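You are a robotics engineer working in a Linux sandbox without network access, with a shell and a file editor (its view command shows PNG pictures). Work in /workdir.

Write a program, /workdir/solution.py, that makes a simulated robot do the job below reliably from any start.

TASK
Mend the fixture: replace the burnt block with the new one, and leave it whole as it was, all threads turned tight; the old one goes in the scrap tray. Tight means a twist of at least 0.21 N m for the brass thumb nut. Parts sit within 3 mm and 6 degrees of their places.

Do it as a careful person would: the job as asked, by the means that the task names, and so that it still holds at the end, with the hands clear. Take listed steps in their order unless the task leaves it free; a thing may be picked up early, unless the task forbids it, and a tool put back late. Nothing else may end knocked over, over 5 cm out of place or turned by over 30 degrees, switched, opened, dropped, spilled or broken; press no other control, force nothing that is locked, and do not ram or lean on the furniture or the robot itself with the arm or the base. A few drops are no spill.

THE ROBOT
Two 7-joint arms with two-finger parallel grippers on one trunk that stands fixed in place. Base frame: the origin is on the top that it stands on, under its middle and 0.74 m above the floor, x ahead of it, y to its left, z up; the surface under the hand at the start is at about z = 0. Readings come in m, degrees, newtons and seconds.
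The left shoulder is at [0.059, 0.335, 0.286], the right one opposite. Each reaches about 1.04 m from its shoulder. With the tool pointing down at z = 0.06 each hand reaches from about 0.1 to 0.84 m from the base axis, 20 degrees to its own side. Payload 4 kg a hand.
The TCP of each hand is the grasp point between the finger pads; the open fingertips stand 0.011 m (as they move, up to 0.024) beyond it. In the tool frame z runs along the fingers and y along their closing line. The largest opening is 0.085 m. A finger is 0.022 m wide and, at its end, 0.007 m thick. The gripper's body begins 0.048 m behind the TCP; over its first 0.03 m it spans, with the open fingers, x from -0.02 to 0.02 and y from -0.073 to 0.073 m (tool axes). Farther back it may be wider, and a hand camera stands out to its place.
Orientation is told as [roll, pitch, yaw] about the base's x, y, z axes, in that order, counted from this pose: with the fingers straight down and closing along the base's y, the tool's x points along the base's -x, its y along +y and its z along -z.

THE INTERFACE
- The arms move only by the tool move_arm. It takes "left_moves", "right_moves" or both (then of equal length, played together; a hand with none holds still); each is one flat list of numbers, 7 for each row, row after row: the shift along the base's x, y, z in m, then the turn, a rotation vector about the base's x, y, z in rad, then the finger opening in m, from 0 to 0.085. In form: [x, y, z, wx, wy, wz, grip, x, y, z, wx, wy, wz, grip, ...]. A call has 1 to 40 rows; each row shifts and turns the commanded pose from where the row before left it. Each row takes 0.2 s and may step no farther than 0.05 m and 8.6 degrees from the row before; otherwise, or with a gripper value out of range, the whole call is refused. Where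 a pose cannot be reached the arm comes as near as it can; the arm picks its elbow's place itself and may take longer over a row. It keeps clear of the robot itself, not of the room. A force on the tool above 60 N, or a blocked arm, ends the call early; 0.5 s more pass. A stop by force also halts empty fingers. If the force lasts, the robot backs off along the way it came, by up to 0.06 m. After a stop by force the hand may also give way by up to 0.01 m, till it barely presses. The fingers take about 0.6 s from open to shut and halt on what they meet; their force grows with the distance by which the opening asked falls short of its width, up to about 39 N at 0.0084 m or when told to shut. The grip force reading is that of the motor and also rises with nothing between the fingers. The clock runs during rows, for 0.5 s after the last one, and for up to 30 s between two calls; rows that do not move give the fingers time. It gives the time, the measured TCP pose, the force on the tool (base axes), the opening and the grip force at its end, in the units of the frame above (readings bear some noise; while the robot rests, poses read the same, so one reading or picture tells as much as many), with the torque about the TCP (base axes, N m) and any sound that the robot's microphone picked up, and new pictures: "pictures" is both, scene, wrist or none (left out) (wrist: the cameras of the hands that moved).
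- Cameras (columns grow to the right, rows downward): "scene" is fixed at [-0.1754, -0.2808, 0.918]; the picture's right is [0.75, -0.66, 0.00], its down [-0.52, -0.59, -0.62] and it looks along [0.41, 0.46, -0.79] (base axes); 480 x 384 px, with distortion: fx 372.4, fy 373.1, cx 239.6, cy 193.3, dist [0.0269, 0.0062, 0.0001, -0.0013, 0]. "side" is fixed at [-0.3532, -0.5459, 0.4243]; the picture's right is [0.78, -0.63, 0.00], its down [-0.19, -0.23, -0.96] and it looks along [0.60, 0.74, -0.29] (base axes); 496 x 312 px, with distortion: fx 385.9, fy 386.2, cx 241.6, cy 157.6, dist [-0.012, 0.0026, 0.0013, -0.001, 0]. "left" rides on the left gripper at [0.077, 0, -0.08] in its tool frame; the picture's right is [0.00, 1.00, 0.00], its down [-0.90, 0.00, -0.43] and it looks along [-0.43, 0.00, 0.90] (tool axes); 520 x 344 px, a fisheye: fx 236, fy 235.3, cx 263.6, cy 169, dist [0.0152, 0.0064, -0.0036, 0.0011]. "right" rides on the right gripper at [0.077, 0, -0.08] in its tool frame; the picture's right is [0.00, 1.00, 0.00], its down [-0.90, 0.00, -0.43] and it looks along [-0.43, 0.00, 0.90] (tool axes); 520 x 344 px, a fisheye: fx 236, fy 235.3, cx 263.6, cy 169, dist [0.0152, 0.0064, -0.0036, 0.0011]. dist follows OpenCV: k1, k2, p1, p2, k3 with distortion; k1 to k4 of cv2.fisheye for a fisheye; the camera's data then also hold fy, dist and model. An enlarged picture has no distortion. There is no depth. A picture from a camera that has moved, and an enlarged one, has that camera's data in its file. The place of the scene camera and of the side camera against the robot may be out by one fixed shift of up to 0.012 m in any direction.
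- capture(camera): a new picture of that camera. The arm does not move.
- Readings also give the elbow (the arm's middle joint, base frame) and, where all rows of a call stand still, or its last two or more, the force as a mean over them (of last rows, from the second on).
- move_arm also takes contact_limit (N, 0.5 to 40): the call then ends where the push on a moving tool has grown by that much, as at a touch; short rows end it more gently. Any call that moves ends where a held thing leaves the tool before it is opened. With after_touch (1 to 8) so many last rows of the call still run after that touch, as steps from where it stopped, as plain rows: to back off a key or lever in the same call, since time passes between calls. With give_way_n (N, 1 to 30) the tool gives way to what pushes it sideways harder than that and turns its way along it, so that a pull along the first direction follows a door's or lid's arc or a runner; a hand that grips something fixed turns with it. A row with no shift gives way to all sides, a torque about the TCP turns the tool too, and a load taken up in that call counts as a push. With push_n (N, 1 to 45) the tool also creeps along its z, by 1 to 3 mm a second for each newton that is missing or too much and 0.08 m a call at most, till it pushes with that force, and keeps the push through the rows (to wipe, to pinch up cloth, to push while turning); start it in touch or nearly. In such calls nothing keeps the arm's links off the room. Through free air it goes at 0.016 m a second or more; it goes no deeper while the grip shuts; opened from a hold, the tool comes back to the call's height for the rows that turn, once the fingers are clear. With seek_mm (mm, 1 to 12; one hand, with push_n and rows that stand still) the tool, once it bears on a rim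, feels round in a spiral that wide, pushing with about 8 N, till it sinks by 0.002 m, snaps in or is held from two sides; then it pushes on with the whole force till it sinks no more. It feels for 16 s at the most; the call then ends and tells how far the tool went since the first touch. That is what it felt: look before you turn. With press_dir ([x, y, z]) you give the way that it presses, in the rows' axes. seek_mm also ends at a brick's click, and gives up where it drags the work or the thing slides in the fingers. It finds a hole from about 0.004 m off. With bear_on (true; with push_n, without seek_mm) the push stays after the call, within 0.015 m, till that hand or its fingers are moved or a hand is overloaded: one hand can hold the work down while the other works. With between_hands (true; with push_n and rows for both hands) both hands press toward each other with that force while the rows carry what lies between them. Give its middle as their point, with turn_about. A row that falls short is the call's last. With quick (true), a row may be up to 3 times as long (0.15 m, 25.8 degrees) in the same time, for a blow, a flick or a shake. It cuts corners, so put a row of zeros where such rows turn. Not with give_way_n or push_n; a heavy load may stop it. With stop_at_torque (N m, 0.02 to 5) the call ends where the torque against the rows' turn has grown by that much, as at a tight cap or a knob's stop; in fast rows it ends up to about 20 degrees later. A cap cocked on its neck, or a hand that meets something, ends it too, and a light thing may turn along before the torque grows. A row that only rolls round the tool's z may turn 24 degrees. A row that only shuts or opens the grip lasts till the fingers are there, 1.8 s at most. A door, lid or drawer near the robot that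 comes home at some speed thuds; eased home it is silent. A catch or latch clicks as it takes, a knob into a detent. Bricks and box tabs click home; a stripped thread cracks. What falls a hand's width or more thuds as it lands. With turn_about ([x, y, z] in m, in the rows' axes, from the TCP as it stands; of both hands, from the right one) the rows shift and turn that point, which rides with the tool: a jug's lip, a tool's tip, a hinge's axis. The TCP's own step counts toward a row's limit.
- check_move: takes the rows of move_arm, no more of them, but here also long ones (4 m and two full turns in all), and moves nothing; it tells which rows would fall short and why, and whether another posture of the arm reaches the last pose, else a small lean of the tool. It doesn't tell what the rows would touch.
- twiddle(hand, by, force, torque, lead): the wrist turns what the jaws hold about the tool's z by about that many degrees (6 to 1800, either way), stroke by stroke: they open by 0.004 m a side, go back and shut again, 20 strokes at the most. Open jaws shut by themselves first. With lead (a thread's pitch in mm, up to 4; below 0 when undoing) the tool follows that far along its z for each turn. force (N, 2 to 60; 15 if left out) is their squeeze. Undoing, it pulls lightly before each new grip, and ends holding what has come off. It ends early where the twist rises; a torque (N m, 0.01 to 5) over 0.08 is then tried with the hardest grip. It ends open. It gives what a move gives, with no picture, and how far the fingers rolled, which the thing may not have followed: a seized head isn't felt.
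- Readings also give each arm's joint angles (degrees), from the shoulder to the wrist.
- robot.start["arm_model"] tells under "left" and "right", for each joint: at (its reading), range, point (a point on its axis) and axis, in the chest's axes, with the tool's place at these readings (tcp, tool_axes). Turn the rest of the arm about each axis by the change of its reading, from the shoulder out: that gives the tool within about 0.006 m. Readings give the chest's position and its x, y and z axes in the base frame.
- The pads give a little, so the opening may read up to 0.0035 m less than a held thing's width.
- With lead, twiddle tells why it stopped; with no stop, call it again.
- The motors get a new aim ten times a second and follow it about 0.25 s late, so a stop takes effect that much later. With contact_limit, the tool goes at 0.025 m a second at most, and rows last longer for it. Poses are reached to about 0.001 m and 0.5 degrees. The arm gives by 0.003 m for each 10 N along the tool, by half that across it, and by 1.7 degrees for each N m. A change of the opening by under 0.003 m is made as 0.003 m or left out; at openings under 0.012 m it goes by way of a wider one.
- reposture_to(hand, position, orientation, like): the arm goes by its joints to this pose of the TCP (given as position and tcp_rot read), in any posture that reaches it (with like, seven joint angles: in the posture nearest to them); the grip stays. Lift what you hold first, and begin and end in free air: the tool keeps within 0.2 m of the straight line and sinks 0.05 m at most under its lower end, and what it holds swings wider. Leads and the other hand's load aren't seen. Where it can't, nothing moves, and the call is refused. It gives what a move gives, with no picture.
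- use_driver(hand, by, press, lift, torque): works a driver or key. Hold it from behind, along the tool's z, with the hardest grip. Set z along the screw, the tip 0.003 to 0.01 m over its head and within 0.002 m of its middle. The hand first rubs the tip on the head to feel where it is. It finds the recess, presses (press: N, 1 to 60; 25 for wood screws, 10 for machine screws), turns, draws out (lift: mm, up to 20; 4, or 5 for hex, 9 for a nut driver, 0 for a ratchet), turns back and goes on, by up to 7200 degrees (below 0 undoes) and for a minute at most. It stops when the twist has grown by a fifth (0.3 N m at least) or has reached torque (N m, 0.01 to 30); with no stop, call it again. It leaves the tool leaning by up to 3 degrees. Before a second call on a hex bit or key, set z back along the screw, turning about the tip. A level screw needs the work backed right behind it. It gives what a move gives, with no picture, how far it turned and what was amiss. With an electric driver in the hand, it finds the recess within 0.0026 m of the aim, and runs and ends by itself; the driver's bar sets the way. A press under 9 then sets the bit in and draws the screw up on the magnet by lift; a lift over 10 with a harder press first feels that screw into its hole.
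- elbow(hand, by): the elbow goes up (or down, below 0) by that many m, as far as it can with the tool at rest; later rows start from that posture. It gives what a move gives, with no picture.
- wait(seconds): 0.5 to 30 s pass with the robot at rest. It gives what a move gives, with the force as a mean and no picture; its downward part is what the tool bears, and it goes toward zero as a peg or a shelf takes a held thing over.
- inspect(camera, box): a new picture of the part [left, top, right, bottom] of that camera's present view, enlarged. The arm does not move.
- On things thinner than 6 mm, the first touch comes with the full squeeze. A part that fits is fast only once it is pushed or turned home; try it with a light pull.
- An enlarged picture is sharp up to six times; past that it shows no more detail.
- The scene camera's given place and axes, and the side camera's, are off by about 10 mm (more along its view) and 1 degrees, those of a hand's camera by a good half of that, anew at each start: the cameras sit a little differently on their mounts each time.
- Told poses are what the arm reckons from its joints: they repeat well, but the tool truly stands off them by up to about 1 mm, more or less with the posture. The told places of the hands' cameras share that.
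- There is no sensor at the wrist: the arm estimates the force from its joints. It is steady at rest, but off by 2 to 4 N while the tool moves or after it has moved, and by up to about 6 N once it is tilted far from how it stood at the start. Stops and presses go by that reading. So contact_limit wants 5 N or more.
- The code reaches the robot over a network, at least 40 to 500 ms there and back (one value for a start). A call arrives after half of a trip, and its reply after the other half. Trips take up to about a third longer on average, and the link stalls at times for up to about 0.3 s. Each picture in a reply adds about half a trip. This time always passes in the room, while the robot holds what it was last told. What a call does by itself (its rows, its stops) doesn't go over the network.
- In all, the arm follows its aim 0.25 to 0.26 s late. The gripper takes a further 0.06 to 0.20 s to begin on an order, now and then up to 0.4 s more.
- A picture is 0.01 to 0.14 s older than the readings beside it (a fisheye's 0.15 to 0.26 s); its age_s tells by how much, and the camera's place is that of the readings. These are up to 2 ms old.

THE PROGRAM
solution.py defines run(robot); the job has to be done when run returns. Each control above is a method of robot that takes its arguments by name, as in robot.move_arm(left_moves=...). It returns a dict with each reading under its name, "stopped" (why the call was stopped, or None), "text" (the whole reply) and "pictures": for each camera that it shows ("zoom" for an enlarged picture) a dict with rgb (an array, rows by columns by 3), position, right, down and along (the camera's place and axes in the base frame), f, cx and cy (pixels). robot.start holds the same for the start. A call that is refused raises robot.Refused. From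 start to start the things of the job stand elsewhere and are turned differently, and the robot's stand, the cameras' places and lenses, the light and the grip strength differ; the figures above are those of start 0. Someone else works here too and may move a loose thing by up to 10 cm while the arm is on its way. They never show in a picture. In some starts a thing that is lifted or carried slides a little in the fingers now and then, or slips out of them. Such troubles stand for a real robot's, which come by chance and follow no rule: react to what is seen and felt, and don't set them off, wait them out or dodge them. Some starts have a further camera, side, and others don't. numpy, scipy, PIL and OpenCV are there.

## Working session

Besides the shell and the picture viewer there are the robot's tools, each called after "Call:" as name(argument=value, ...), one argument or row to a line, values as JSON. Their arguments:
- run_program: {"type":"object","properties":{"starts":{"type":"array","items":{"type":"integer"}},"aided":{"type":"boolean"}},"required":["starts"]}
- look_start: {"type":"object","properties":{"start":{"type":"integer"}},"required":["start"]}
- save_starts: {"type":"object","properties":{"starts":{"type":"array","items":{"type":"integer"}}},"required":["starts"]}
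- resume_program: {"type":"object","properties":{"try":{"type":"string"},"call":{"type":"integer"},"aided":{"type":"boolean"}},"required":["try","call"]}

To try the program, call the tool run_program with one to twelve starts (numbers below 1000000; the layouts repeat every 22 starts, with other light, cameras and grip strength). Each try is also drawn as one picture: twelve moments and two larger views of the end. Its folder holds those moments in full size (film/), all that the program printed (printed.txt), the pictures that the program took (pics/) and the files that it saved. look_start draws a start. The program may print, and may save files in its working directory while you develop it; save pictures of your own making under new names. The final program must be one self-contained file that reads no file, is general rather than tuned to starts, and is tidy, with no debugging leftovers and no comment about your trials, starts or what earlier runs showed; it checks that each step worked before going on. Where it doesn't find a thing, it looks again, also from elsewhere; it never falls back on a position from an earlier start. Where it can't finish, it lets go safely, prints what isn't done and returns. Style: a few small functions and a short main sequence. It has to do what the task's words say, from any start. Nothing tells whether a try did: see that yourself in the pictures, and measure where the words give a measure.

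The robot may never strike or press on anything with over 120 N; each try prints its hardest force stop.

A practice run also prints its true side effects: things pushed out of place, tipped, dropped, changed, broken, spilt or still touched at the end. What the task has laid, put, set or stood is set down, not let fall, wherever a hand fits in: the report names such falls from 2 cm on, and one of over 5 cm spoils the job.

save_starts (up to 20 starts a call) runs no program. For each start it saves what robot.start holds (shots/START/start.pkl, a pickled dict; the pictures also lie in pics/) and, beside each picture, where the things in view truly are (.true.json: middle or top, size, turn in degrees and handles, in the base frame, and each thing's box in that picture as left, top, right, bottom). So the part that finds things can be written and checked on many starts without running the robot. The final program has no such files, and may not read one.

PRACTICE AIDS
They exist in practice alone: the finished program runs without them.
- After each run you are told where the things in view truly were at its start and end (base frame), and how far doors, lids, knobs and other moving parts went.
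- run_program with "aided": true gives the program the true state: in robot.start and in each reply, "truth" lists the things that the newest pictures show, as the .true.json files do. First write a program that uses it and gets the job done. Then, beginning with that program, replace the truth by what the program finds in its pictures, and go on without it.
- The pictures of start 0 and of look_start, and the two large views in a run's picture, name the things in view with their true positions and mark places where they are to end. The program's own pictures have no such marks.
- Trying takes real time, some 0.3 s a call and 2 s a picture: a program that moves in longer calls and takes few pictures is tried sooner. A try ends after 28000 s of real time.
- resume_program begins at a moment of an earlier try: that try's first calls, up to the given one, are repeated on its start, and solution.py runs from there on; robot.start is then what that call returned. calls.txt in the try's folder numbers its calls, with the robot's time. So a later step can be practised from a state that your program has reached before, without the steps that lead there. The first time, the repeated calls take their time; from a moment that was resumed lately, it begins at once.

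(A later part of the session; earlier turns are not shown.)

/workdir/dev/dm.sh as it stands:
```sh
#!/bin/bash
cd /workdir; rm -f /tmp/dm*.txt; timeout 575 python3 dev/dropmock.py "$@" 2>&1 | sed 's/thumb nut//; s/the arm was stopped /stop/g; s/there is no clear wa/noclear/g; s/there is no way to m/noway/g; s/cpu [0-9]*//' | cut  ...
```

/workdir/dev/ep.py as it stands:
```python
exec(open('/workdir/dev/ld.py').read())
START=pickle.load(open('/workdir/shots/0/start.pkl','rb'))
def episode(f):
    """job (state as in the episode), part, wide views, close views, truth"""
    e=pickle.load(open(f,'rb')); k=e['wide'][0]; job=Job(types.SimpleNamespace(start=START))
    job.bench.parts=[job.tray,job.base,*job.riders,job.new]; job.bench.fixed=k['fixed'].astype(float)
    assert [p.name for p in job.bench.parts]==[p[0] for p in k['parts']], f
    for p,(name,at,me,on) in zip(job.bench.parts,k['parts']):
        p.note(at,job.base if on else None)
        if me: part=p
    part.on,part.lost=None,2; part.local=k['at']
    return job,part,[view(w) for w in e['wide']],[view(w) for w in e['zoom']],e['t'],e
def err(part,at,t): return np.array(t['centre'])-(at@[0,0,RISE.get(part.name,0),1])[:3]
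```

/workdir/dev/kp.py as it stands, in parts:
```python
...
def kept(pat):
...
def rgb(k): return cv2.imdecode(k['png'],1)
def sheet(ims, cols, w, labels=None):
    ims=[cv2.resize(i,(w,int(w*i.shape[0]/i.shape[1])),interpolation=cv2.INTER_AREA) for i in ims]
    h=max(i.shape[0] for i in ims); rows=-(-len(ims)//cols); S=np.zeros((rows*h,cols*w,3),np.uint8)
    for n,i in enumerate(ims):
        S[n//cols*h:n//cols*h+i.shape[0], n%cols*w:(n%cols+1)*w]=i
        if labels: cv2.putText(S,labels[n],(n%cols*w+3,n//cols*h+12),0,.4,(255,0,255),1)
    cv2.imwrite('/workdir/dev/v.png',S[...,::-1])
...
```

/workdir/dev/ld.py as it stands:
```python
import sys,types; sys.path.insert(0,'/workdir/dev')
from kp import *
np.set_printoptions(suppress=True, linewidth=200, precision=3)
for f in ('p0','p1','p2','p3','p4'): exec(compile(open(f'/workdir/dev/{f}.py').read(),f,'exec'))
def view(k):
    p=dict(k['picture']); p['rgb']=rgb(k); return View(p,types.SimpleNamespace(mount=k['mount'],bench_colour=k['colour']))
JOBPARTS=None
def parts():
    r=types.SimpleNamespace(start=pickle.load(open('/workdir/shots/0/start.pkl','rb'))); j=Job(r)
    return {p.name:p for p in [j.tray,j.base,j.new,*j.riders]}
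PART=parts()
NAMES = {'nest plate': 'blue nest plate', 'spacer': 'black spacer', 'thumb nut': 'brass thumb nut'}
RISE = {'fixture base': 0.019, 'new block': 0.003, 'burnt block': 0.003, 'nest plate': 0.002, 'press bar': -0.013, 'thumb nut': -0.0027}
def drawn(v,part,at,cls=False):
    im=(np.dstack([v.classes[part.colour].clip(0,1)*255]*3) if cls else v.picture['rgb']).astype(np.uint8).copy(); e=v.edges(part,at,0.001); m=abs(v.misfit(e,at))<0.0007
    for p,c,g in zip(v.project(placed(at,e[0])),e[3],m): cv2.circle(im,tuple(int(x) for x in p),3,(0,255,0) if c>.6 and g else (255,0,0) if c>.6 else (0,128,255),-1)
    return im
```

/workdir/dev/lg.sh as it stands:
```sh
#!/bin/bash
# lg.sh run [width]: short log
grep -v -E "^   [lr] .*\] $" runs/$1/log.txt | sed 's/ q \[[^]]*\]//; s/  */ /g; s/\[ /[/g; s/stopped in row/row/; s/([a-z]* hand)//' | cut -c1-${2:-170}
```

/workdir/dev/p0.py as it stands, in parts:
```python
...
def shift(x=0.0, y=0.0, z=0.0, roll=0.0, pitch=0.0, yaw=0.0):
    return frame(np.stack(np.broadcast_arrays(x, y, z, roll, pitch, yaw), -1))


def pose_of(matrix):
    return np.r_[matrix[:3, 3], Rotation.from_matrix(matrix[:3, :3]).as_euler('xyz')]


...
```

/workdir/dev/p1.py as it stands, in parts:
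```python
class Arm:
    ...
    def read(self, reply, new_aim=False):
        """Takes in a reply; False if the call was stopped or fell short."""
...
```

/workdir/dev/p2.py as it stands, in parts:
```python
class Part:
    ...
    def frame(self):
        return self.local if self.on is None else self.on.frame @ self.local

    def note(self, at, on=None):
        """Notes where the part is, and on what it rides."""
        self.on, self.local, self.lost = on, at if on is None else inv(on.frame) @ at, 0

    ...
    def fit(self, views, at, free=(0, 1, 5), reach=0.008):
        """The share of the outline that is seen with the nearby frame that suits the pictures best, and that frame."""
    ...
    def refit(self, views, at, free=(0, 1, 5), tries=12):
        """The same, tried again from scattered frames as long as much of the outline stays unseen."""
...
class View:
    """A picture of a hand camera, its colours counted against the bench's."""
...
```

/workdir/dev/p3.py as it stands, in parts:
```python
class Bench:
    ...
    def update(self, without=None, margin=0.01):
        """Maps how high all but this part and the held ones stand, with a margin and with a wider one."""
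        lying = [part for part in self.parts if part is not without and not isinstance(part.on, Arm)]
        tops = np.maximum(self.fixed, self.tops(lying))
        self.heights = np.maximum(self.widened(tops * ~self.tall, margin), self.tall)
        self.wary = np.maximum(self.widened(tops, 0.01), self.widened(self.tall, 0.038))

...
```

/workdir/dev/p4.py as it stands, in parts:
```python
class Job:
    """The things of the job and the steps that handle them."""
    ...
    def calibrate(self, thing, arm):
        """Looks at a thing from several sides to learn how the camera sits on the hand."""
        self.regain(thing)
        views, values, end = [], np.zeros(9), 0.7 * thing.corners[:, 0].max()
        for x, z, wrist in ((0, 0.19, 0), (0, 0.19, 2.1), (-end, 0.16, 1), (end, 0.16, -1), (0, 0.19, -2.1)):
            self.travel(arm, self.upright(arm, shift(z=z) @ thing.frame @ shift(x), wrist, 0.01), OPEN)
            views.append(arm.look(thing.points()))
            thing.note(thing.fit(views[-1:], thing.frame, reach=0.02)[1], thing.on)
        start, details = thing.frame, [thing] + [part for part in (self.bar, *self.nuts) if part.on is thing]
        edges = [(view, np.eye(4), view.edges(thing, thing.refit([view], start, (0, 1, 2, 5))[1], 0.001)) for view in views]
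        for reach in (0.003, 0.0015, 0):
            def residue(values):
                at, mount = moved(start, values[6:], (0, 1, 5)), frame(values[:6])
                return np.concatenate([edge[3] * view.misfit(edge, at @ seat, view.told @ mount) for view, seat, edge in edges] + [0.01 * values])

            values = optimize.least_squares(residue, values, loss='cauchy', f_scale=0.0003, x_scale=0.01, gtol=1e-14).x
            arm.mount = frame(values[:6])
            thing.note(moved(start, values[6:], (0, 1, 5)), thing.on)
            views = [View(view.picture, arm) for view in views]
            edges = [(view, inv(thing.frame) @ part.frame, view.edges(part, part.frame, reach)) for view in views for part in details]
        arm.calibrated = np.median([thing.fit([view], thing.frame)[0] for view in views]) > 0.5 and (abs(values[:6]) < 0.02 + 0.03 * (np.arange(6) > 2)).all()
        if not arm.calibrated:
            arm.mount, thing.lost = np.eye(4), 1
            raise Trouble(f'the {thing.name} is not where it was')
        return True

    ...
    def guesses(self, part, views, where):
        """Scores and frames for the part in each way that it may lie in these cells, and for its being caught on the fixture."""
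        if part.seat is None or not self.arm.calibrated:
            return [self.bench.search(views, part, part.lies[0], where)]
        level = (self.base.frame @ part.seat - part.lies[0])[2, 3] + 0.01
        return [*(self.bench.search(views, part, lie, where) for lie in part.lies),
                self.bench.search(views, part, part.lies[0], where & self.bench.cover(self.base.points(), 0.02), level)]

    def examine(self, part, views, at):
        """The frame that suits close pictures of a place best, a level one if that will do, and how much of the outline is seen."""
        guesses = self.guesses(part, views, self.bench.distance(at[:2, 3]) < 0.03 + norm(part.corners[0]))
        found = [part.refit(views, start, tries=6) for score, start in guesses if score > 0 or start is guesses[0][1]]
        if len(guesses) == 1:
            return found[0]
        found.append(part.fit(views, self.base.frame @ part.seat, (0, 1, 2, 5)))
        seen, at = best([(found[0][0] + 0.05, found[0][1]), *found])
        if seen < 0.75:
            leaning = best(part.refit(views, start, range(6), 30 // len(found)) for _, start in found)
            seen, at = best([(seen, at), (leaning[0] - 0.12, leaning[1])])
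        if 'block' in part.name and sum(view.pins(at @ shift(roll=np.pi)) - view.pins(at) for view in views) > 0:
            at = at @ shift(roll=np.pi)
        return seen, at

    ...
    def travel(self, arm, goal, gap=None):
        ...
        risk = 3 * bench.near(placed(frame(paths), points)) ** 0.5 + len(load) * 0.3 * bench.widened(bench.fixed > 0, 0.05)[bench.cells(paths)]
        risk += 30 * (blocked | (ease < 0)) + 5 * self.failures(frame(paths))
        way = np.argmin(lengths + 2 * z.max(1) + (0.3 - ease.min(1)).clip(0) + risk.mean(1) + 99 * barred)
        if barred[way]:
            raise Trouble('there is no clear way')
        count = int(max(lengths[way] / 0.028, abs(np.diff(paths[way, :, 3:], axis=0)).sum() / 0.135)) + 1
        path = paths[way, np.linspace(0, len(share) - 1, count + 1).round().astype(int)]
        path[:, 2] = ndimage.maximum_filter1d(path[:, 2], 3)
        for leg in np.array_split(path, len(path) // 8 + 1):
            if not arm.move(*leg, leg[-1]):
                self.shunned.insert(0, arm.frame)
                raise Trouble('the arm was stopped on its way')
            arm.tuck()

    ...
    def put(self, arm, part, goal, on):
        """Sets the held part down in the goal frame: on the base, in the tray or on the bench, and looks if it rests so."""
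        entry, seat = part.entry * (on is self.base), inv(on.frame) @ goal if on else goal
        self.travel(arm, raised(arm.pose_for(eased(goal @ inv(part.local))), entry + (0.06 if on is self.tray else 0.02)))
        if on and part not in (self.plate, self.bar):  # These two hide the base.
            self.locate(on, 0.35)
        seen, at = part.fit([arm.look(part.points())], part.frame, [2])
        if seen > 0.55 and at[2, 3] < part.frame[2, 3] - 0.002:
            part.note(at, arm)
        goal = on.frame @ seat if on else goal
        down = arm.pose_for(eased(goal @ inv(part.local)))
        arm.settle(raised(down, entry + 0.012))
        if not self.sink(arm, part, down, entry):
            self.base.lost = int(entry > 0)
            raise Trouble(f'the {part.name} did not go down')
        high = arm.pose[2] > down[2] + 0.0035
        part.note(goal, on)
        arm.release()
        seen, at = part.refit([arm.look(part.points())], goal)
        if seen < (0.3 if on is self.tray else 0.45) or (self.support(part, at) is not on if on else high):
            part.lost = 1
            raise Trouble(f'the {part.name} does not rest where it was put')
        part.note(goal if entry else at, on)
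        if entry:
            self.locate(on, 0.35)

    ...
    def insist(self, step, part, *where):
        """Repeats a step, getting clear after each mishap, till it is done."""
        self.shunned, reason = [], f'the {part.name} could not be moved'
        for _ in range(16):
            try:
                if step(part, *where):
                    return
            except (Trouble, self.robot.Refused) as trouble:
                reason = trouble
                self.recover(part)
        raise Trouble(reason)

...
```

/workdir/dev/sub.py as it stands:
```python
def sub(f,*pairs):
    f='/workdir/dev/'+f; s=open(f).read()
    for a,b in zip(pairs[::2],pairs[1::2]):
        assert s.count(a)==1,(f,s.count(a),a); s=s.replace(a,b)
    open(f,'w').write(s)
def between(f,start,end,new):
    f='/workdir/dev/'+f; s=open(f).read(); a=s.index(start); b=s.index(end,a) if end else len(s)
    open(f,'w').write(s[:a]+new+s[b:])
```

```bash
cd /workdir; grep -n -B8 -A4 "EVENT" /tmp/mock28.txt | sed 's/F \[.*q \[/q [/; s/  */ /g' | cut -c1-150; dev/dm.sh 025_start22,025_start27,025_start29,026_start31,025_start32,026_start38 nut,spacer,block 2 5 | tail -40
```

```text
46- l 35 115.2 [ -9.7 -135.3 207.7] [ 0. 0. 80.21409132] q [ 91 28 -10 90 5 63 -3] 
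47- l 36 117.60000000000001 [ -9.7 -135.3 206.3] [ 0. 0. 63.78078121] q [ 89 28 -14 90 8 63 11] 
48- l 37 121.2 [ -9.7 -135.3 204.1] [ 0. 0. -22.71032462] q [ 76 32 -36 90 20 65 87] 
49-recentre [ 76. 32. -36. 90. 20. 65. 87.] [-0.3 2.3 -3.3]
50- l 38 126.2 [ -9.7 -135.3 204.1] [ 0. 0. -22.71032462] q [ 89 28 -14 90 7 63 98] 
51- l 39 128.4 [ -9.7 -135.3 202.3] [ 0. 0. -39.14363473] q [ 87 29 -18 90 9 63 112] 
52- l 40 130.4 [ -13.5 -140. 192.2] [ 0. 0. -11.2656389] q [ 92 29 -11 90 6 61 87] 
53- l 41 132.4 [ -18.2 -145.7 175.5] [ 0. 0. 22.91831181] q [98 31 -2 91 1 59 57] 
54:EVENT ['MAST'] left [-0.012 -0.144 0.175] [ 0. 0. 46.] [101. 30. 4. 91. -2. 58. 37.]
55- l 42 134.6 [ -14.1 -144.8 175.3] [ 0. 0. 37.85575109] q [100 30 2 91 -1 59 44] 
56-TROUBLE the arm was stopped on its way | new block [ -38 -107 15] lean 0 
57- l 43 135.6 [ -14.1 -144.8 175.3] [ 0. 0. 37.85575109] q [100 30 2 91 -1 59 44] 
58- l 44 136.79999999999998 [ -14.1 -144.8 200. ] [ 0. 0. 37.85575109] q [100 29 2 89 -1 62 44] 
27 burnt block back lie 0 at [ 0.294 -0.085] yaw 1.20 gap 5 n 2 ok  ['noway'] ['drag']
27 spacer back lie 1 at [0.176 0.312] yaw 1.61 gap 23 n 4 ok  ['stop'] ['MAST']
27 spacer back lie 1 at [ 0.252 -0.097] yaw 0.64 gap 5 n 3 ok  ['noway'] ['drag']
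27  back lie 1 at [0.303 0.164] yaw -0.08 gap 11 n 5 ok  ['noway', 'stop'] ['drag', 'MAST']
29  off lie 2 at [ 0.095 -0.171] yaw -2.34 gap 86 n 3 ok  ['stop'] ['CAB', 'DEV']
29  off lie 3 at [ 0.199 -0.157] yaw -0.91 gap 19 n 4 ok  ['stop'] ['CAB']
29 spacer off lie 1 at [ 0.155 -0.129] yaw 0.11 gap 30 n 3 ok  ['stop'] ['CAB']
29 new block back lie 1 at [0.299 0.202] yaw -1.63 gap 10 n 5 ok  ['noway'] ['drag']
29  back lie 3 at [ 0.223 -0.142] yaw 2.82 gap 65 n 7 ok  ['stop', 'stop'] ['MAST', 'MAST', 'CAB']
29  back lie 1 at [ 0.143 -0.092] yaw -0.90 gap 49 n 5 ok  ['stop', 'stop'] ['MAST', 'CAB', 'DEV']
29  back lie 1 at [ 0.205 -0.183] yaw 0.28 gap 32 n 5 ok  ['stop', 'stop'] ['MAST', 'CAB', 'DEV']
31 spacer off lie 1 at [0.039 0.148] yaw 2.51 gap 30 n 4 ok  ['stop', 'stop'] ['MAST', 'MAST']
31  back lie 1 at [0.229 0.115] yaw 1.26 gap 5 n 4 ok  ['stop'] ['SHO']
31  back lie 3 at [0.223 0.174] yaw 1.01 gap 8 n 6 ok  ['stop'] ['LIMIT4']
31  back lie 2 at [0.235 0.084] yaw 2.12 gap 5 n 4 ok  ['stop'] ['SHO']
32 spacer off lie 1 at [ 0.243 -0.207] yaw -2.40 gap 5 n 16 FAIL nowayove   ['noway', 'noway'] ['drag', 'drag', 'drag', 'drag']
32 spacer off lie 1 at [ 0.284 -0.217] yaw -1.99 gap 4 n 3 FAIL   ['noway', 'noway'] []
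32 burnt block back lie 3 at [0.132 0.035] yaw 0.27 gap 4 n 2 ok  ['noway'] ['drag']
32 new block back lie 2 at [ 0.174 -0.259] yaw -2.37 gap 31 n 4 ok  ['stop'] ['MAST']
32 new block back lie 3 at [ 0.185 -0.249] yaw 1.72 gap 8 n 5 ok  [] []
32 spacer back lie 1 at [ 0.212 -0.244] yaw 0.63 gap 32 n 5 ok  ['noclear', 'noclear'] []
32  back lie 1 at [ 0.291 -0.21 ] yaw 0.61 gap 18 n 7 ok  ['noway', 'stop'] ['drag', 'SHO', 'MAST', 'MAST']
32  back lie 2 at [ 0.236 -0.208] yaw -1.24 gap 6 n 6 ok  ['stop', 'stop'] ['MAST', 'MAST', 'MAST']
32  back lie 3 at [0.241 0.097] yaw 3.06 gap 49 n 4 ok  ['stop'] ['MAST']
38 spacer off lie 1 at [0.128 0.298] yaw 1.91 gap 7 n 2 FAIL   ['noway', ''] []
38 new block back lie 2 at [ 0.127 -0.025] yaw -1.95 gap 43 n 4 ok  ['noway'] ['drag']
('burnt block', 0) 2
('burnt block', 1) 1111
('burnt block', 2) 11
('burnt block', 3) 1211
('new block', 0) 1
('new block', 1) 452
('new block', 2) 2442
('new block', 3) 3335
('spacer', 0) 1111111111111111111111111
('spacer', 1) 1224333131324233FF5F233
('', 0) 12111111211
('', 1) 24253552432723
('', 2) 13323446223
('', 3) 432347326243
```

```bash
cd /workdir; for f in $(grep -l "EVENT.*CAB" /tmp/dm29_*.txt | head -4); do head -1 $f | cut -c1-60; grep -B5 -m1 "EVENT.*CAB" $f | sed 's/F \[.*q \[/q [/; s/  */ /g; s/\(\.[0-9]\)[0-9]\{4,\}/\1/g' | cut -c1-150; done; cat dev/kin.py | head -50
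```

```text
29 thumb nut back lie 3 at [ 0.223 -0.142] yaw 2.82 gap 65 n
plan 18 none
plan 1636 left from [ 0.18 -0.18 0.03 -0. 0.52 3.14] to [ 0.07 -0.19 0.02 0. -1.05 -2.75]
recentre [ 96. 39. 25. 87. -10. 56. -71.] [-0.1 2.3 -2.6]
recentre [ 85. 37. 7. 86. 4. 55. -82.] [-0.6 2.1 -2.6]
recentre [ 95. 41. 1. 90. 36. 57. -116.] [-0.2 1.3 -1.5]
EVENT ['CAB'] left [ 0.067 -0.192 0.057] [ 0. -45. -158.] [ 34. 67. -54. 97. 6. 33. -91.]
29 thumb nut back lie 1 at [ 0.143 -0.092] yaw -0.90 gap 49 
plan 16 none
plan 20 left from [ 0.18 -0.18 0.03 0. 0.52 3.14] to [ 0.13 -0.2 0.02 0. -1.05 -2.36]
recentre [ 96. 39. 25. 87. -10. 56. -71.] [-0.1 2.3 -2.6]
recentre [ 85. 38. 7. 86. 4. 55. -82.] [-0.6 2.1 -2.6]
recentre [ 95. 42. 1. 90. 36. 56. -116.] [-0.2 1.3 -1.5]
EVENT ['CAB'] left [ 0.131 -0.204 0.053] [ 0. -45. -135.] [ 27. 65. -53. 107. 9. 14. -106.]
29 thumb nut back lie 1 at [ 0.205 -0.183] yaw 0.28 gap 32 n
plan 16 none
plan 20 left from [ 0.18 -0.18 0.03 0. 0.52 3.14] to [ 0.13 -0.2 0.02 0. -1.05 -2.36]
recentre [ 96. 39. 25. 87. -10. 56. -71.] [-0.1 2.3 -2.6]
recentre [ 85. 38. 7. 86. 4. 55. -82.] [-0.6 2.1 -2.6]
recentre [ 95. 42. 1. 90. 36. 56. -116.] [-0.2 1.3 -1.5]
EVENT ['CAB'] left [ 0.131 -0.204 0.053] [ 0. -45. -135.] [ 27. 65. -53. 107. 9. 14. -106.]
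29 thumb nut off lie 2 at [ 0.095 -0.171] yaw -2.34 gap 86 n
recentre [ 60. 52. -12. 69. -19. 72. -61.] [-0.4 1.1 -1.2]
recentre [ 89. 43. 15. 95. -15. 44. -68.] [-0.1 1.5 -1.2]
recentre [ 82. 42. 3. 95. -3. 43. -78.] [-0.3 1.4 -1.1]
recentre [ 55. 50. -44. 96. 42. 51. 18.] [-2.1 3.8 -3. ]
recentre [ 65. 45. -26. 96. 26. 45. 31.] [-1.2 3.3 -2.6]
EVENT ['CAB'] left [ 0.13 -0.205 0.049] [-0. 45. 45.] [ 28. 64. -51. 106. -2. 13. 84.]
import numpy as np, pickle
from scipy.spatial.transform import Rotation as Rot
R0=np.diag([-1.,1,-1])
def rot(a,t):
    K=np.array([[0,-a[2],a[1]],[a[2],0,-a[0]],[-a[1],a[0],0]])
    return np.eye(3)+np.sin(t)*K+(1-np.cos(t))*K@K
class Kin:
    def __init__(s,st,h):
        m=st['arm_model'][h]; c=np.array(st['chest position'])
        s.at=np.radians(m['at']); s.P=np.array(m['point'])+c; s.A=np.array(m['axis']); s.A/=np.linalg.norm(s.A,axis=1)[:,None]
        s.tcp=np.array(m['tcp'])+c; s.R=np.array(m['tool_axes']).T; s.lim=np.radians(m['range'])
    def fk(s,q):
        R=np.eye(3); t=np.zeros(3); P=[];A=[]
        for i in range(7):
            P.append(R@s.P[i]+t); A.append(R@s.A[i])
            r=rot(s.A[i],q[i]-s.at[i]); t=t+R@(s.P[i]-r@s.P[i]); R=R@r
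        return R@s.tcp+t,R@s.R,np.array(P),np.array(A)
    def jac(s,q):
        p,R,P,A=s.fk(q)
        return p,R,np.vstack([np.cross(A,p-P).T,A.T])
    def step(s,q,p1,R1,n=6):
        for _ in range(n):
            p,R,J=s.jac(q)
            e=np.r_[p1-p,Rot.from_matrix(R1@R.T).as_rotvec()]
            q=q+np.linalg.pinv(J)@e
        return q
if __name__=='__main__':
    np.set_printoptions(precision=1,suppress=True)
    st=pickle.load(open('shots/0/start.pkl','rb'))
    k=Kin(st,'right')
    for q0,d,qq in [([48.4, 48.3, -52.6, 81.2, 39.3, 70.0, 140.7],-270,[107.3, 47.5, 59.6, 84.4, -42.1, 72.0, -67.2]),([107.3, 47.5, 59.6, 84.4, -42.1, 72.0, -67.2],270,[43.5, 55.7, -68.6, 81.0, 52.2, 77.9, 132.4]),([59.8, 70.1, -67.5, 35.4, 60.7, 93.6, 153.8],-290,[85.0, 62.6, 43.3, 38.0, -37.9, 87.9, -104.0])]:
        q=np.radians(q0); p,R,P,A=k.fk(q); print(p*1000,P[3]*1000)
        for a in np.linspace(0,d,31)[1:]:
            q=k.step(q,p,rot([0,0,1],np.radians(a))@R)
        print(np.degrees(q),qq)
    q=np.radians([51.5, 25.4, 2.1, 74.6, -0.9, 80.0, 130.6]); p,R,P,A=k.fk(q)
    for p1,y,qq in [([0.25,0.1,0.3],66,[56.6, 23.6, -14.5, 78.9, 5.9, 78.2, 174.8]),([0.19,0.181,0.2],66,[66.7, 35.5, -15.5, 78.4, 9.7, 67.3, 162.7])]:
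        p,R,_,_=k.fk(q); w=Rot.from_matrix(rot([0,0,1],np.radians(y))@R0@R.T).as_rotvec()
        for a in np.linspace(0,1,11)[1:]:
            q=k.step(q,p+a*(np.array(p1)-p),Rot.from_rotvec(a*w).as_matrix()@R)
        print(np.degrees(q),qq); q=np.radians(qq)
```

```bash
cd /workdir/dev; python3 - <<'E'
import sys; sys.path.insert(0,'/workdir/dev')
from sub import *
sub('p4.py',"        for leg in np.array_split(path, len(path) // 8 + 1):","        for leg in np.array_split(path, len(path) // (8 if abs(path[:, 3:5]).max() < 0.6 else 3) + 1):  # Tilting swings the elbow.")
E
cd ..; dev/dm.sh 025_start22,025_start27,025_start29,026_start31,025_start32,026_start38 nut,spacer,block 2 5 | tail -40
```

```text
22 spacer back lie 1 at [ 0.257 -0.334] yaw -1.18 gap 78 n 2 ok  [] ['DEV']
22  back lie 1 at [0.115 0.21 ] yaw 2.30 gap 11 n 4 ok  ['noway'] ['drag']
27 burnt block back lie 0 at [ 0.294 -0.085] yaw 1.20 gap 5 n 2 ok  ['noway'] ['drag']
27 spacer back lie 1 at [ 0.252 -0.097] yaw 0.64 gap 5 n 3 ok  ['noway'] ['drag']
27  back lie 1 at [0.303 0.164] yaw -0.08 gap 11 n 4 ok  ['noway'] ['drag']
29 new block back lie 1 at [0.299 0.202] yaw -1.63 gap 10 n 5 ok  ['noway'] ['drag']
29 spacer back lie 1 at [ 0.136 -0.105] yaw -0.72 gap 49 n 2 ok  [] ['DEV']
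29  back lie 1 at [ 0.143 -0.092] yaw -0.90 gap 49 n 4 ok  ['stop'] ['MAST']
29  back lie 1 at [ 0.205 -0.183] yaw 0.28 gap 32 n 4 ok  ['stop'] ['MAST']
31 spacer off lie 1 at [0.039 0.148] yaw 2.51 gap 30 n 4 ok  ['stop', 'stop'] ['MAST', 'MAST']
31 new block back lie 3 at [ 0.324 -0.121] yaw 1.99 gap 26 n 4 ok  ['the new block did no'] ['LIMIT7', 'LIMIT7', 'LIMIT7', 'LIMIT7
31  back lie 1 at [0.229 0.115] yaw 1.26 gap 5 n 4 ok  ['stop'] ['SHO']
31  back lie 2 at [0.235 0.084] yaw 2.12 gap 5 n 4 ok  ['stop'] ['SHO']
32 spacer off lie 1 at [ 0.243 -0.207] yaw -2.40 gap 5 n 16 FAIL nowayove   ['noway', 'noway'] ['drag', 'drag', 'drag', 'drag']
32 spacer off lie 1 at [ 0.284 -0.217] yaw -1.99 gap 4 n 3 FAIL   ['noway', 'noway'] []
32 burnt block back lie 3 at [0.132 0.035] yaw 0.27 gap 4 n 2 ok  ['noway'] ['drag']
32 new block back lie 3 at [ 0.185 -0.249] yaw 1.72 gap 8 n 5 ok  [] []
32 spacer back lie 1 at [ 0.212 -0.244] yaw 0.63 gap 32 n 5 ok  ['noclear', 'noclear'] []
32  back lie 1 at [ 0.291 -0.21 ] yaw 0.61 gap 18 n 6 ok  ['noway', 'stop'] ['drag', 'SHO', 'MAST']
38 spacer off lie 1 at [0.128 0.298] yaw 1.91 gap 7 n 2 FAIL   ['noway', ''] []
38 new block back lie 2 at [ 0.127 -0.025] yaw -1.95 gap 43 n 4 ok  ['noway'] ['drag']
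('burnt block', 0) 2
('burnt block', 1) 1111
('burnt block', 2) 11
('burnt block', 3) 1211
('new block', 0) 1
('new block', 1) 452
('new block', 2) 2342
('new block', 3) 3345
('spacer', 0) 1111111111111111111111111
('spacer', 1) 1222333111324233FF5F233
('', 0) 11111111211
('', 1) 24243442432623
('', 2) 13322443223
('', 3) 432334324233
```

```bash
cd /workdir; dev/lg.sh 031_start129 150 | awk '/^OUT/{exit} {print}' | grep -v "^fit\|^== [bf]\|none$" | sed 's/new block//g' | head -70
```

```text
search scrap tray [228 -255 15] lean 0 0.65
search scrap tray [232 -200 15] lean 0 0.97
search fixture base [160 5 71] lean 0 e [7. 24. 0.] yaw -2.0 tilt 0 0.35
search fixture base [167 42 71] lean 0 e [-0.5 -13.5 0. ] yaw 3.7 tilt 0 0.51
search  [60 -235 15] lean 0 e [20. 27. 0.] yaw -15.9 tilt 0 0.72
search  [75 -202 15] lean 0 e [5. -5.5 0. ] yaw 7.0 tilt 0 0.95
main right
refit calibrate 1 fixture base [171 31 89] lean 0 e [-4.2 -2.4 -18.3] yaw 0.2 tilt 0 by [5.8 9.7 18.3] seen 0.92
refit calibrate 1 fixture base [165 30 89] lean 0 e [1.8 -1.3 -17.8] yaw 0.2 tilt 0 by [-0.2 8.6 17.8] seen 0.81
refit calibrate 1 fixture base [169 32 88] lean 0 e [-1.5 -3.4 -17.3] yaw 0.1 tilt 0 by [3.1 10.7 17.3] seen 0.75
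refit calibrate 1 fixture base [172 29 89] lean 0 e [-4.6 0.3 -17.6] yaw 0.1 tilt 0 by [6.2 7. 17.6] seen 0.83
refit calibrate 1 fixture base [169 27 90] lean 0 e [-2.5 2.4 -19. ] yaw 0.1 tilt 0 by [4.1 4.9 19. ] seen 0.76
calib right fixture base [168 29 71] lean 0 e [-1.3 -0.2 0. ] yaw -0.1 tilt 0 [-3.9 -4.4 17.4 2.4 7.8 -0.8]
kept [(0.052, array([0.08, 0.15, 0. ])), (0.0355, array([0.22, 0.2 , 0.03])), (0.04, array([0.28, -0.06, 0.01]))]
plan 298 left from [0.08 -0.2 0.03 0. 0. -2.04] to [0.28 -0.06 0.03 0. 0. 3.14]
refit calibrate 1  [75 -211 36] lean 0 e [5.2 3.1 -21.5] yaw -0.1 tilt 0 by [-6. 4.2 21.5] seen 1.0
refit calibrate 1  [82 -202 35] lean 0 e [-1.8 -5.7 -20. ] yaw 0.3 tilt 0 by [0.9 13. 20. ] seen 1.0
refit calibrate 1  [75 -205 35] lean 0 e [4.9 -2.9 -20. ] yaw 0.2 tilt 0 by [-5.7 10.2 20. ] seen 1.0
refit calibrate 1  [79 -214 36] lean 0 e [0.8 5.9 -20.7] yaw -0.0 tilt 0 by [-1.6 1.4 20.7] seen 1.0
refit calibrate 1  [84 -212 36] lean 0 e [-4.5 4. -20.5] yaw 0.2 tilt 0 by [3.6 3.3 20.5] seen 1.0
TROUBLE the  is not where it was |  [80 -208 15] lean 0 e [0.4 0.1 0. ] yaw 0.9 tilt 0
search  [78 -213 15] lean 0 e [2.5 4.5 0. ] yaw 1.2 tilt 0 0.86
search  [78 -213 15] lean 0 e [2.5 4.5 0. ] yaw 1.2 tilt 0 0.93
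refit find 3  [79 -215 15] lean 0 e [0.6 6.9 0. ] yaw 0.1 tilt 0 by [1.9 -2.4 0. ] seen 0.22
TROUBLE the  is not to be seen |  [80 -208 15] lean 0 e [0.4 0.1 0. ] yaw 0.9 tilt 0
search  [70 -208 15] lean 0 e [10. -0.5 0. ] yaw 1.2 tilt 0 0.36
search  [80 -213 15] lean 0 e [-0. 4.5 0. ] yaw 1.2 tilt 0 0.91
refit find 3  [82 -215 15] lean 0 e [-1.6 7.4 0. ] yaw -3.0 tilt 0 by [1.6 -2.9 0. ] seen 0.16
TROUBLE the  is not to be seen |  [80 -208 15] lean 0 e [0.4 0.1 0. ] yaw 0.9 tilt 0
search  [80 -178 15] lean 0 e [-0. -30.5 0. ] yaw -84.7 tilt 0 0.29
search  [83 -210 15] lean 0 e [-2.5 2. 0. ] yaw 1.2 tilt 0 0.84
refit find 3  [82 -212 15] lean 0 e [-2.1 4.3 0. ] yaw -0.1 tilt 0 by [-0.4 -2.3 0. ] seen 0.21
TROUBLE the  is not to be seen |  [80 -208 15] lean 0 e [0.4 0.1 0. ] yaw 0.9 tilt 0
search  [95 -228 15] lean 0 e [-15. 19.5 0. ] yaw 18.4 tilt 0 0.6
search  [78 -213 15] lean 0 e [2.5 4.5 0. ] yaw 1.2 tilt 0 0.9
refit find 3  [74 -211 15] lean 0 e [6.4 2.5 0. ] yaw 1.4 tilt 0 by [-3.9 2. 0. ] seen 0.14
TROUBLE the  is not to be seen |  [80 -208 15] lean 0 e [0.4 0.1 0. ] yaw 0.9 tilt 0
search  [60 -213 15] lean 0 e [20. 4.5 0. ] yaw -10.2 tilt 0 0.46
search  [80 -213 15] lean 0 e [-0. 4.5 0. ] yaw 1.2 tilt 0 0.93
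refit find 3  [80 -214 15] lean 0 e [-0.1 6.2 0. ] yaw 0.1 tilt 0 by [0.1 -1.7 0. ] seen 0.31
FOUND  [80 -214 15] lean 0 e [-0.1 6.2 0. ] yaw 0.1 tilt 0
plan 298 left from [0.08 -0.21 0.03 0. -0.26 -1.92] to [0.29 -0.06 0.03 0. -0.26 0.26]
refit calibrate 1  [75 -212 35] lean 0 e [4.6 3.6 -20.3] yaw -0.0 tilt 0 by [-7.5 5.1 20.3] seen 0.99
refit calibrate 1  [82 -202 35] lean 0 e [-2.1 -5.7 -20.2] yaw 0.3 tilt 0 by [-0.8 14.4 20.2] seen 1.0
refit calibrate 1  [76 -205 35] lean 0 e [4.4 -3.2 -19.6] yaw 0.1 tilt 0 by [-7.2 12. 19.6] seen 1.0
refit calibrate 1  [79 -214 36] lean 0 e [0.9 6.3 -20.8] yaw -0.0 tilt 0 by [-3.8 2.4 20.8] seen 1.0
refit calibrate 1  [85 -213 35] lean 0 e [-4.8 4.6 -20.4] yaw 0.0 tilt 0 by [2. 4.2 20.4] seen 1.0
calib left  [81 -208 15] lean 0 e [-0.5 0.3 0. ] yaw -0.1 tilt 0 [-4.1 -3.8 19.5 13.7 -6.5 -4.4]
plan 298 left from [0.08 -0.21 0.03 0. 0. -1.92] to [0.28 -0.06 0.03 0. 0. 3.14]
refit locate 1  [80 -208 15] lean 0 e [-0.1 0.2 0. ] yaw -0.0 tilt 0 by [-0.4 0.1 0. ] seen 1.0
refit locate 1  [80 -208 15] lean 0 e [0.3 0. 0. ] yaw -0.0 tilt 0 by [-0.4 0.1 0. ] seen 1.0
refit put 1  [276 -60 15] lean 0 e [-0.6 0.5 0. ] yaw 0.2 tilt 0 by [0.6 -0.5 0. ] seen 1.0
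```

```bash
cd /workdir; grep -h "^calib" runs/02[4-9]_*/log.txt runs/031_*/log.txt | python3 -c "
import sys,re,numpy as np
np.set_printoptions(precision=1,suppress=True)
A=np.array([[float(x) for x in l[l.rindex('[')+1:l.rindex(']')].split()] for l in sys.stdin]); print(len(A),A.mean(0),A.std(0),abs(A).max(0)); print(np.sort(A[:,2])[[0,1,2,3,-4,-3,-2,-1]])"; grep -c "TROUBLE.*not where it was" runs/02[5-9]_*/log.txt runs/031_*/log.txt | grep -v ":0" | tr '\n' ' ' | sed 's/runs.//g; s/.log.txt//g'; grep -h -B1 "TROUBLE.*not where it was" runs/02[6-9]_*/log.txt runs/031_*/log.txt | grep "^refit" | awk '{print $2,$4,$5,$NF}' | sort | uniq -c | tr '\n' ';'
```

```text
108 [-0.8  0.  -0.2 -0.1  1.4 -0.4] [3.9 3.7 7.1 7.9 7.9 8.3] [ 9.6  8.5 19.5 25.7 25.3 28.9]
[-17.9 -14.6 -14.  -13.   13.7  14.7  17.4  19.5]
025_start23:5 025_start26:1 025_start34:4 025_start40:1 026_start30:3 026_start31:1 026_start41:3 026_start46:1 028_start57:1 028_start60:1 028_start63:1 029_start68:1 029_start71:3 029_start73:10 029_start80:5 031_start129:1       1 calibrate new block 1.0;      1 locate burnt block 0.37;      1 locate burnt block 0.38;      2 locate burnt block 0.41;      1 locate burnt block 0.47;      2 locate burnt block 0.48;      1 locate burnt block 0.49;      1 locate burnt block 0.52;      1 locate burnt block 0.55;      1 locate fixture base 0.42;      1 locate fixture base 0.48;      1 locate nest plate 0.13;      2 locate new block 0.0;      1 locate press bar 0.11;      1 locate press bar 0.28;      1 locate press bar 0.44;      1 locate spacer [ 0.2;      1 locate spacer [ 0.41;      1 locate spacer [ 0.45;      1 locate spacer [ 0.47;      1 locate spacer [108 0.11;      1 locate spacer [172 0.33;      4 locate thumb nut 0.0;      1 locate thumb nut 0.3;      1 locate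 thumb nut 0.55;
```

```bash
cd /workdir/dev; python3 - <<'E'
import sys; sys.path.insert(0,'/workdir/dev')
from sub import *
sub('p4.py',"""        arm.calibrated = np.median([thing.fit([view], thing.frame)[0] for view in views]) > 0.5 and (abs(values[:6]) < 0.02 + 0.03 * (np.arange(6) > 2)).all()
""","""        likely = norm(values[:3]) < 0.045 and norm(values[3:6]) < 0.07
        arm.calibrated = likely and np.median([thing.fit([view], thing.frame)[0] for view in views]) > 0.5
""",
"""        found = [part.refit(views, start, tries=6) for score, start in guesses if score > 0 or start is guesses[0][1]]
""","""        if not self.arm.calibrated:  # Its pictures don't agree yet.
            return part.refit(views[-1:], guesses[0][1], (0, 1, 2, 5))[0], guesses[0][1]
        found = [part.refit(views, start, tries=6) for score, start in guesses if score > 0 or start is guesses[0][1]]
""","for _ in range(16):","for _ in range(24):")
E
cat kp.py | head -11; cat > calt.py <<'E'
# calt.py RUN...: calibration replayed with larger mount errors
exec(open('/workdir/dev/ep.py').read())
from multiprocessing import Pool
def one(run):
    rng=np.random.default_rng(1); ks=list(kept(run)); out=run
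    for name in ('fixture base','new block'):
        idx=[i for i,k in enumerate(ks) if k['tag']=='calibrate' and k['name']==name][-5:]
        if len(idx)<5: continue
        K=[ks[i] for i in idx]; true=ks[idx[-1]+1]['mount']; out+=' | '+name[:3]
        for z in (-0.03,0.03):
            job=Job(types.SimpleNamespace(start=START)); arm=job.arms[0]; arm.bench_colour=K[0]['colour']; thing=job.base if name=='fixture base' else job.new
            want=frame([*rng.normal(0,0.007,2),z,*rng.normal(0,0.012,3)]); it=iter(K)
            def look(points):
                k=next(it); p=dict(k['picture']); p['rgb']=rgb(k); T=np.eye(4); T[:3]=np.array([p[x] for x in ('right','down','along','position')]).T
                T=T@true@inv(want); p.update(zip(('right','down','along','position'),T[:3].T)); return View(p,arm)
            arm.look=look; job.travel=job.upright=lambda *a:None; thing.note(shift(*rng.normal(0,0.01,2))@K[0]['at'])
            try: job.calibrate(thing,arm); out+=f" {norm(pose_of(inv(want)@arm.mount)[:3])*1000:.1f}"
            except Trouble: out+=' FAIL'
    return out
with Pool(2) as p:
    for o in p.imap(one,sys.argv[1:]): print(o,flush=True)
E
timeout 550 python3 calt.py $(ls ../runs | grep 031_)
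```

```text
import pickle, sys, glob, numpy as np, cv2
def kept(pat):
    for f in sorted(glob.glob(f'/workdir/runs/{pat}/kept.pkl')):
        with open(f,'rb') as h:
            i=0
            while True:
                try: k=pickle.load(h)
                except EOFError: break
                k['run']=f.split('/')[-2]; k['i']=i; i+=1
                yield k
def rgb(k): return cv2.imdecode(k['png'],1)
031_start112 | fix 0.0 0.0
031_start113 | fix 7.3 7.3 | new 0.0 0.1
031_start115 | fix 7.3 7.3 | new 0.0 0.1
031_start116 | fix 11.5 11.5 | new 0.0 0.0
031_start117 | fix 0.0 0.0
031_start118 | fix 0.0 0.0
031_start119 | fix 5.6 5.6 | new 0.0 0.0
031_start120 | fix 0.0 0.0
031_start123 | fix 8.3 8.3 | new 0.1 0.1
031_start124 | fix 0.0 0.0
031_start126 | fix 10.2 10.2 | new 0.0 0.0
031_start129 | fix 18.4 FAIL | new 0.0 0.0
```

```bash
cd /workdir; for s in 124 120; do echo $s; dev/lg.sh 031_start$s 150 | awk '/FORCED thumb/{n++} /^OUT.*thumb/{n=0} n>=1' | grep -v "^fit\|^== [bf]\|none$\|^search\|^refit \(find\|loc\)\|^ [lr] " | head -42 | sed 's/thumb nut//g; s/TROUBLE the //; s/ where it was put//'; done
```

```text
124
FORCED  [0.299 0.248 0.164]
arm was stopped on its way |  [299 248 145] lean 0 e [-32.8 -35.8 -137.3] tilt 180
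FOUND  [267 212 8] lean 0 e [-0.9 0.4 0. ] tilt 180
plan 16 left from [0.27 0.21 0.03 0. 0. -1.58] to [0.24 0.13 0.16 0. 0. -2.12]
fingers met something |  [265 214 8] lean 0 e [0.8 -1.9 0. ] tilt 180
plan 16 left from [0.27 0.21 0.03 0. 0. -1.27] to [0.23 0.13 0.16 0. 0. -2.12]
refit put 1  [237 135 140] lean 0 e [-2.8 -3.4 -7. ] tilt 180 by [1.5 3.7 0. ] seen 0.79
 does not rest | fixture base [253 59 71] lean 0 e [-0.8 0.3 0. ] yaw -0.5 tilt 0
FOUND  [235 132 128] lean 0 e [-0.8 0.2 5.2] tilt 180
plan 16 left from [0.23 0.13 0.15 0. 0. -2.44] to [0.24 0.13 0.16 0. 0. -2.51]
refit put 1  [239 134 140] lean 0 e [-4.5 -2.1 -7. ] tilt 180 by [4. 2.4 0. ] seen 0.84
 does not rest | fixture base [253 59 71] lean 0 e [-1. 0.2 0. ] yaw -0.5 tilt 0
FOUND  [236 131 128] lean 0 e [-0.9 0.6 5.1] tilt 180
plan 16 left from [0.24 0.13 0.15 0. 0. -1.5 ] to [0.24 0.13 0.16 0. 0. -2.91]
refit put 1  [240 133 140] lean 0 e [-5.6 -0.6 -7. ] tilt 180 by [4.6 0.5 0. ] seen 0.8
 does not rest | fixture base [253 59 71] lean 0 e [-0.6 -0.1 0. ] yaw -0.5 tilt 0
FOUND  [235 131 128] lean 0 e [-1.2 0.5 5.1] tilt 180
plan 16 left from [0.24 0.13 0.15 0. 0. -3.14] to [0.24 0.13 0.16 0. 0. 2.99]
refit put 1  [239 131 140] lean 0 e [-5.3 0.8 -7. ] tilt 180 by [3.9 -0.3 0. ] seen 0.86
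 does not rest | fixture base [253 59 71] lean 0 e [-0.7 0.5 0. ] yaw -0.4 tilt 0
FOUND  [235 132 128] lean 0 e [-0.7 0. 5.1] tilt 180
plan 16 left from [0.23 0.13 0.15 0. 0. 2.75] to [0.24 0.13 0.16 0. 0. 2.59]
refit put 1  [239 129 140] lean 0 e [-5.2 3. -7. ] tilt 180 by [4.1 -2.7 0. ] seen 0.86
 does not rest | fixture base [253 59 71] lean 0 e [-0.5 0.2 0. ] yaw -0.4 tilt 0
FOUND  [235 131 128] lean 0 e [-1.1 0.7 5. ] tilt 180
plan 16 left from [0.24 0.13 0.15 0. 0. -1.49] to [0.24 0.13 0.16 0. 0. -1.34]
refit put 1  [234 136 140] lean 0 e [0.3 -3.9 -7. ] tilt 180 by [-1.3 4. 0. ] seen 0.83
 does not rest | fixture base [252 59 71] lean 0 e [-0.4 0. 0. ] yaw -0.4 tilt 0
FOUND  [235 132 128] lean 0 e [-0.6 0.4 5.2] tilt 180
plan 16 left from [0.23 0.13 0.15 0. 0. 2.28] to [0.23 0.13 0.16 0. 0. 2.2 ]
refit put 1  [238 128 140] lean 0 e [-3.5 3.8 -7. ] tilt 180 by [3.4 -3.3 0. ] seen 0.88
 does not rest | fixture base [252 59 71] lean 0 e [-0.5 0.5 0. ] yaw -0.4 tilt 0
FOUND  [236 132 128] lean 0 e [-0.6 -0.1 4.8] tilt 180
plan 16 left from [0.24 0.13 0.15 0. 0. 0.15] to [0.24 0.13 0.16 0. 0. 0.23]
refit put 1  [231 131 140] lean 0 e [3.2 0.7 -7. ] tilt 180 by [-4.4 -0.2 0. ] seen 0.86
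 does not rest | fixture base [252 59 71] lean 0 e [-0.5 0.4 0. ] yaw -0.4 tilt 0
FOUND  [235 132 128] lean 0 e [-1. -0.2 4.7] tilt 180
plan 16 left from [0.23 0.13 0.15 0. 0. 0.48] to [0.24 0.13 0.16 0. 0. 0.63]
refit put 1  [231 129 140] lean 0 e [2.5 3. -7. ] tilt 180 by [-3.7 -2.4 0. ] seen 0.89
 does not rest | fixture base [253 58 71] lean 0 e [-0.6 0.5 0. ] yaw -0.5 tilt 0
FOUND  [235 131 128] lean 0 e [-1.1 0.8 4.5] tilt 180
plan 16 left from [0.24 0.13 0.15 0. 0. 1.08] to [0.24 0.13 0.16 0. 0. 1.02]
120
FORCED  [0.181 -0.015 0.22 ]
arm was stopped on its way |  [181 -15 201] lean 0 e [43.6 -143.3 -60.8] tilt 0
FOUND  [155 31 13] lean 90 e [-1.4 -0.1 0. ] tilt 90
plan 233 right from [0.15 0.05 0.03 -0.41 -0.24 -0.64] to [0.15 0.15 0.04 0. -0.26 3.14]
refit calibrate 1  [163 17 -38] lean 90 e [-8.7 13.7 51. ] tilt 90 by [11.1 -9.3 -51. ] seen 0.72
refit calibrate 1  [160 37 -21] lean 90 e [-5.6 -5.6 34.3] tilt 90 by [8.1 10. -34.3] seen 0.72
refit calibrate 1  [157 38 19] lean 90 e [-3.1 -7.2 -5.9] tilt 90 by [5.6 11.6 5.9] seen 1.0
refit calibrate 1  [159 27 17] lean 90 e [-4.7 3.8 -4.4] tilt 90 by [7.3 0.6 4.4] seen 0.9
refit calibrate 1  [152 26 15] lean 90 e [2.2 4.7 -1.7] tilt 90 by [0.4 -0.3 1.7] seen 0.85
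calib right  [154 31 13] lean 90 e [-0.5 -0.5 0. ] tilt 90 [-0.6 3.2 3. 10.7 -25.3 25.7]
plan 233 right from [0.15 0.04 0.04 -0.39 0. -0.78] to [0.14 0.15 0.04 0. 0. 3.14]
 did not come away |  [155 32 29] lean 90 e [-1.5 -1.7 -15.8] tilt 90
FOUND  [154 31 13] lean 92 e [-0.4 -0.6 0.1] tilt 90
plan 233 right from [0.15 0.04 0.03 -0.29 -0.04 -0.8 ] to [0.14 0.15 0.03 0. 0. 3.14]
refit put 1  [133 145 13] lean 90 e [0.8 0.5 0. ] tilt 90 by [0.9 -4.6 0. ] seen 1.0
plan 328 right from [0.15 0.15 0.03 -0. 0.52 -0.03] to [0.21 -0.32 0.02 0. -1.05 1.96]
refit put 1  [205 -311 8] lean 0 e [3.2 -0.9 0. ] tilt 0 by [-0.2 -6.1 0. ] seen 0.98
 does not rest |  [205 -305 8] lean 0 e [3. -7. 0.] tilt 0
FOUND  [208 -312 13] lean 22 e [0. -0.3 -5.2] tilt 0
plan 16 left from [0.21 -0.31 0.03 -0.03 -0.38 -2.42] to [0.18 -0.01 0.16 0. 0. -2.84]
fingers met something |  [212 -311 13] lean 22 e [-3.6 -0.7 -5.2] tilt 0
plan 16 left from [0.21 -0.31 0.03 0.29 -0.01 2.72] to [0.19 -0.02 0.16 0. -0.26 2.66]
refit put 1  [181 -14 140] lean 0 e [-0.6 0.1 0. ] tilt 0 by [-0.9 0.6 0. ] seen 0.98
```

```bash
cd /workdir; dev/lg.sh 031_start124 150 | awk '/FORCED thumb/{n++} n>=1' | grep "^fit\|^search\|^refit\|FOUND" | head -16 | sed 's/thumb nut//g'; ls /tmp/eps | grep "031_124.*nut"; cat > /tmp/a.py <<'E'
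exec(open('/workdir/dev/ep.py').read())
job,part,wide,close,t,e=episode(sorted(glob.glob('/tmp/eps/031_124*nut.pkl'))[0]); ims=[]
for lie in (0,3):
    s,at=part.fit(close,shift(*t['centre'][:2])@part.lies[lie]); print(s,[round(float(part.fit([v],at,[5],0.001)[0]),2) for v in close])
    ims+=[drawn(v,part,at) for v in close]
print([(v.camera[:3,3]-at[:3,3]).round(3) for v in close]); sheet(ims,6,250)
E
python3 /tmp/a.py
```

```text
search  [267 210 8] lean 0 e [-1.5 2. 0. ] tilt 180 0.91
search  [269 212 13] lean 90 e [-3.4 0.1 -5. ] tilt 180 0.97
search  [266 211 13] lean 90 e [0.4 1.4 -5. ] tilt 180 0.97
search  [267 210 8] lean 180 e [-1.5 2. 0. ] tilt 180 0.93
search  [275 115 150] lean 0 e [-6. -129. -10.] tilt 0 0.07
search  [267 213 8] lean 0 e [-1.5 -0.5 0. ] tilt 180 0.83
search  [266 212 13] lean 90 e [-0.4 -0.5 -5. ] tilt 180 0.89
search  [266 211 13] lean 90 e [0.4 1.4 -5. ] tilt 180 0.89
search  [267 210 8] lean 180 e [-1.5 2. 0. ] tilt 180 0.84
search  [240 175 150] lean 0 e [26. 37. -142.] tilt 180 0.03
refit find 3  [267 212 8] lean 0 e [-0.9 0.4 0. ] tilt 180 by [-0.6 -0.9 0. ] seen 0.75
refit find 3  [266 216 13] lean 90 e [0.2 -3.8 -5. ] tilt 180 by [-0.9 3.2 0. ] seen 0.4
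refit find 3  [264 208 13] lean 90 e [2.5 3.6 -5. ] tilt 180 by [-1.9 -2.3 0. ] seen 0.42
refit find 3  [267 211 8] lean 180 e [-0.8 0.6 0. ] tilt 180 by [-0.7 1.4 0. ] seen 0.68
refit find 3  [237 178 150] lean 0 e [28.8 34.4 -142. ] tilt 180 by [-2.8 2.6 0. ] seen 0.04
fit find 3  [235 131 140] lean 0 e [33.7 -145.1 0. ] tilt 0 by [0. 0. 0.] seen 0.0
031_124_205_nut.pkl
031_124_218_nut.pkl
031_124_229_nut.pkl
031_124_240_nut.pkl
031_124_284_nut.pkl
031_124_350_nut.pkl
0.7372254 [0.68, 0.84, 0.77]
0.6751859 [0.81, 0.46, 0.73]
[array([-0.058, -0.049,  0.284]), array([ 0.073, -0.031,  0.284]), array([0.002, 0.08 , 0.284])]
```

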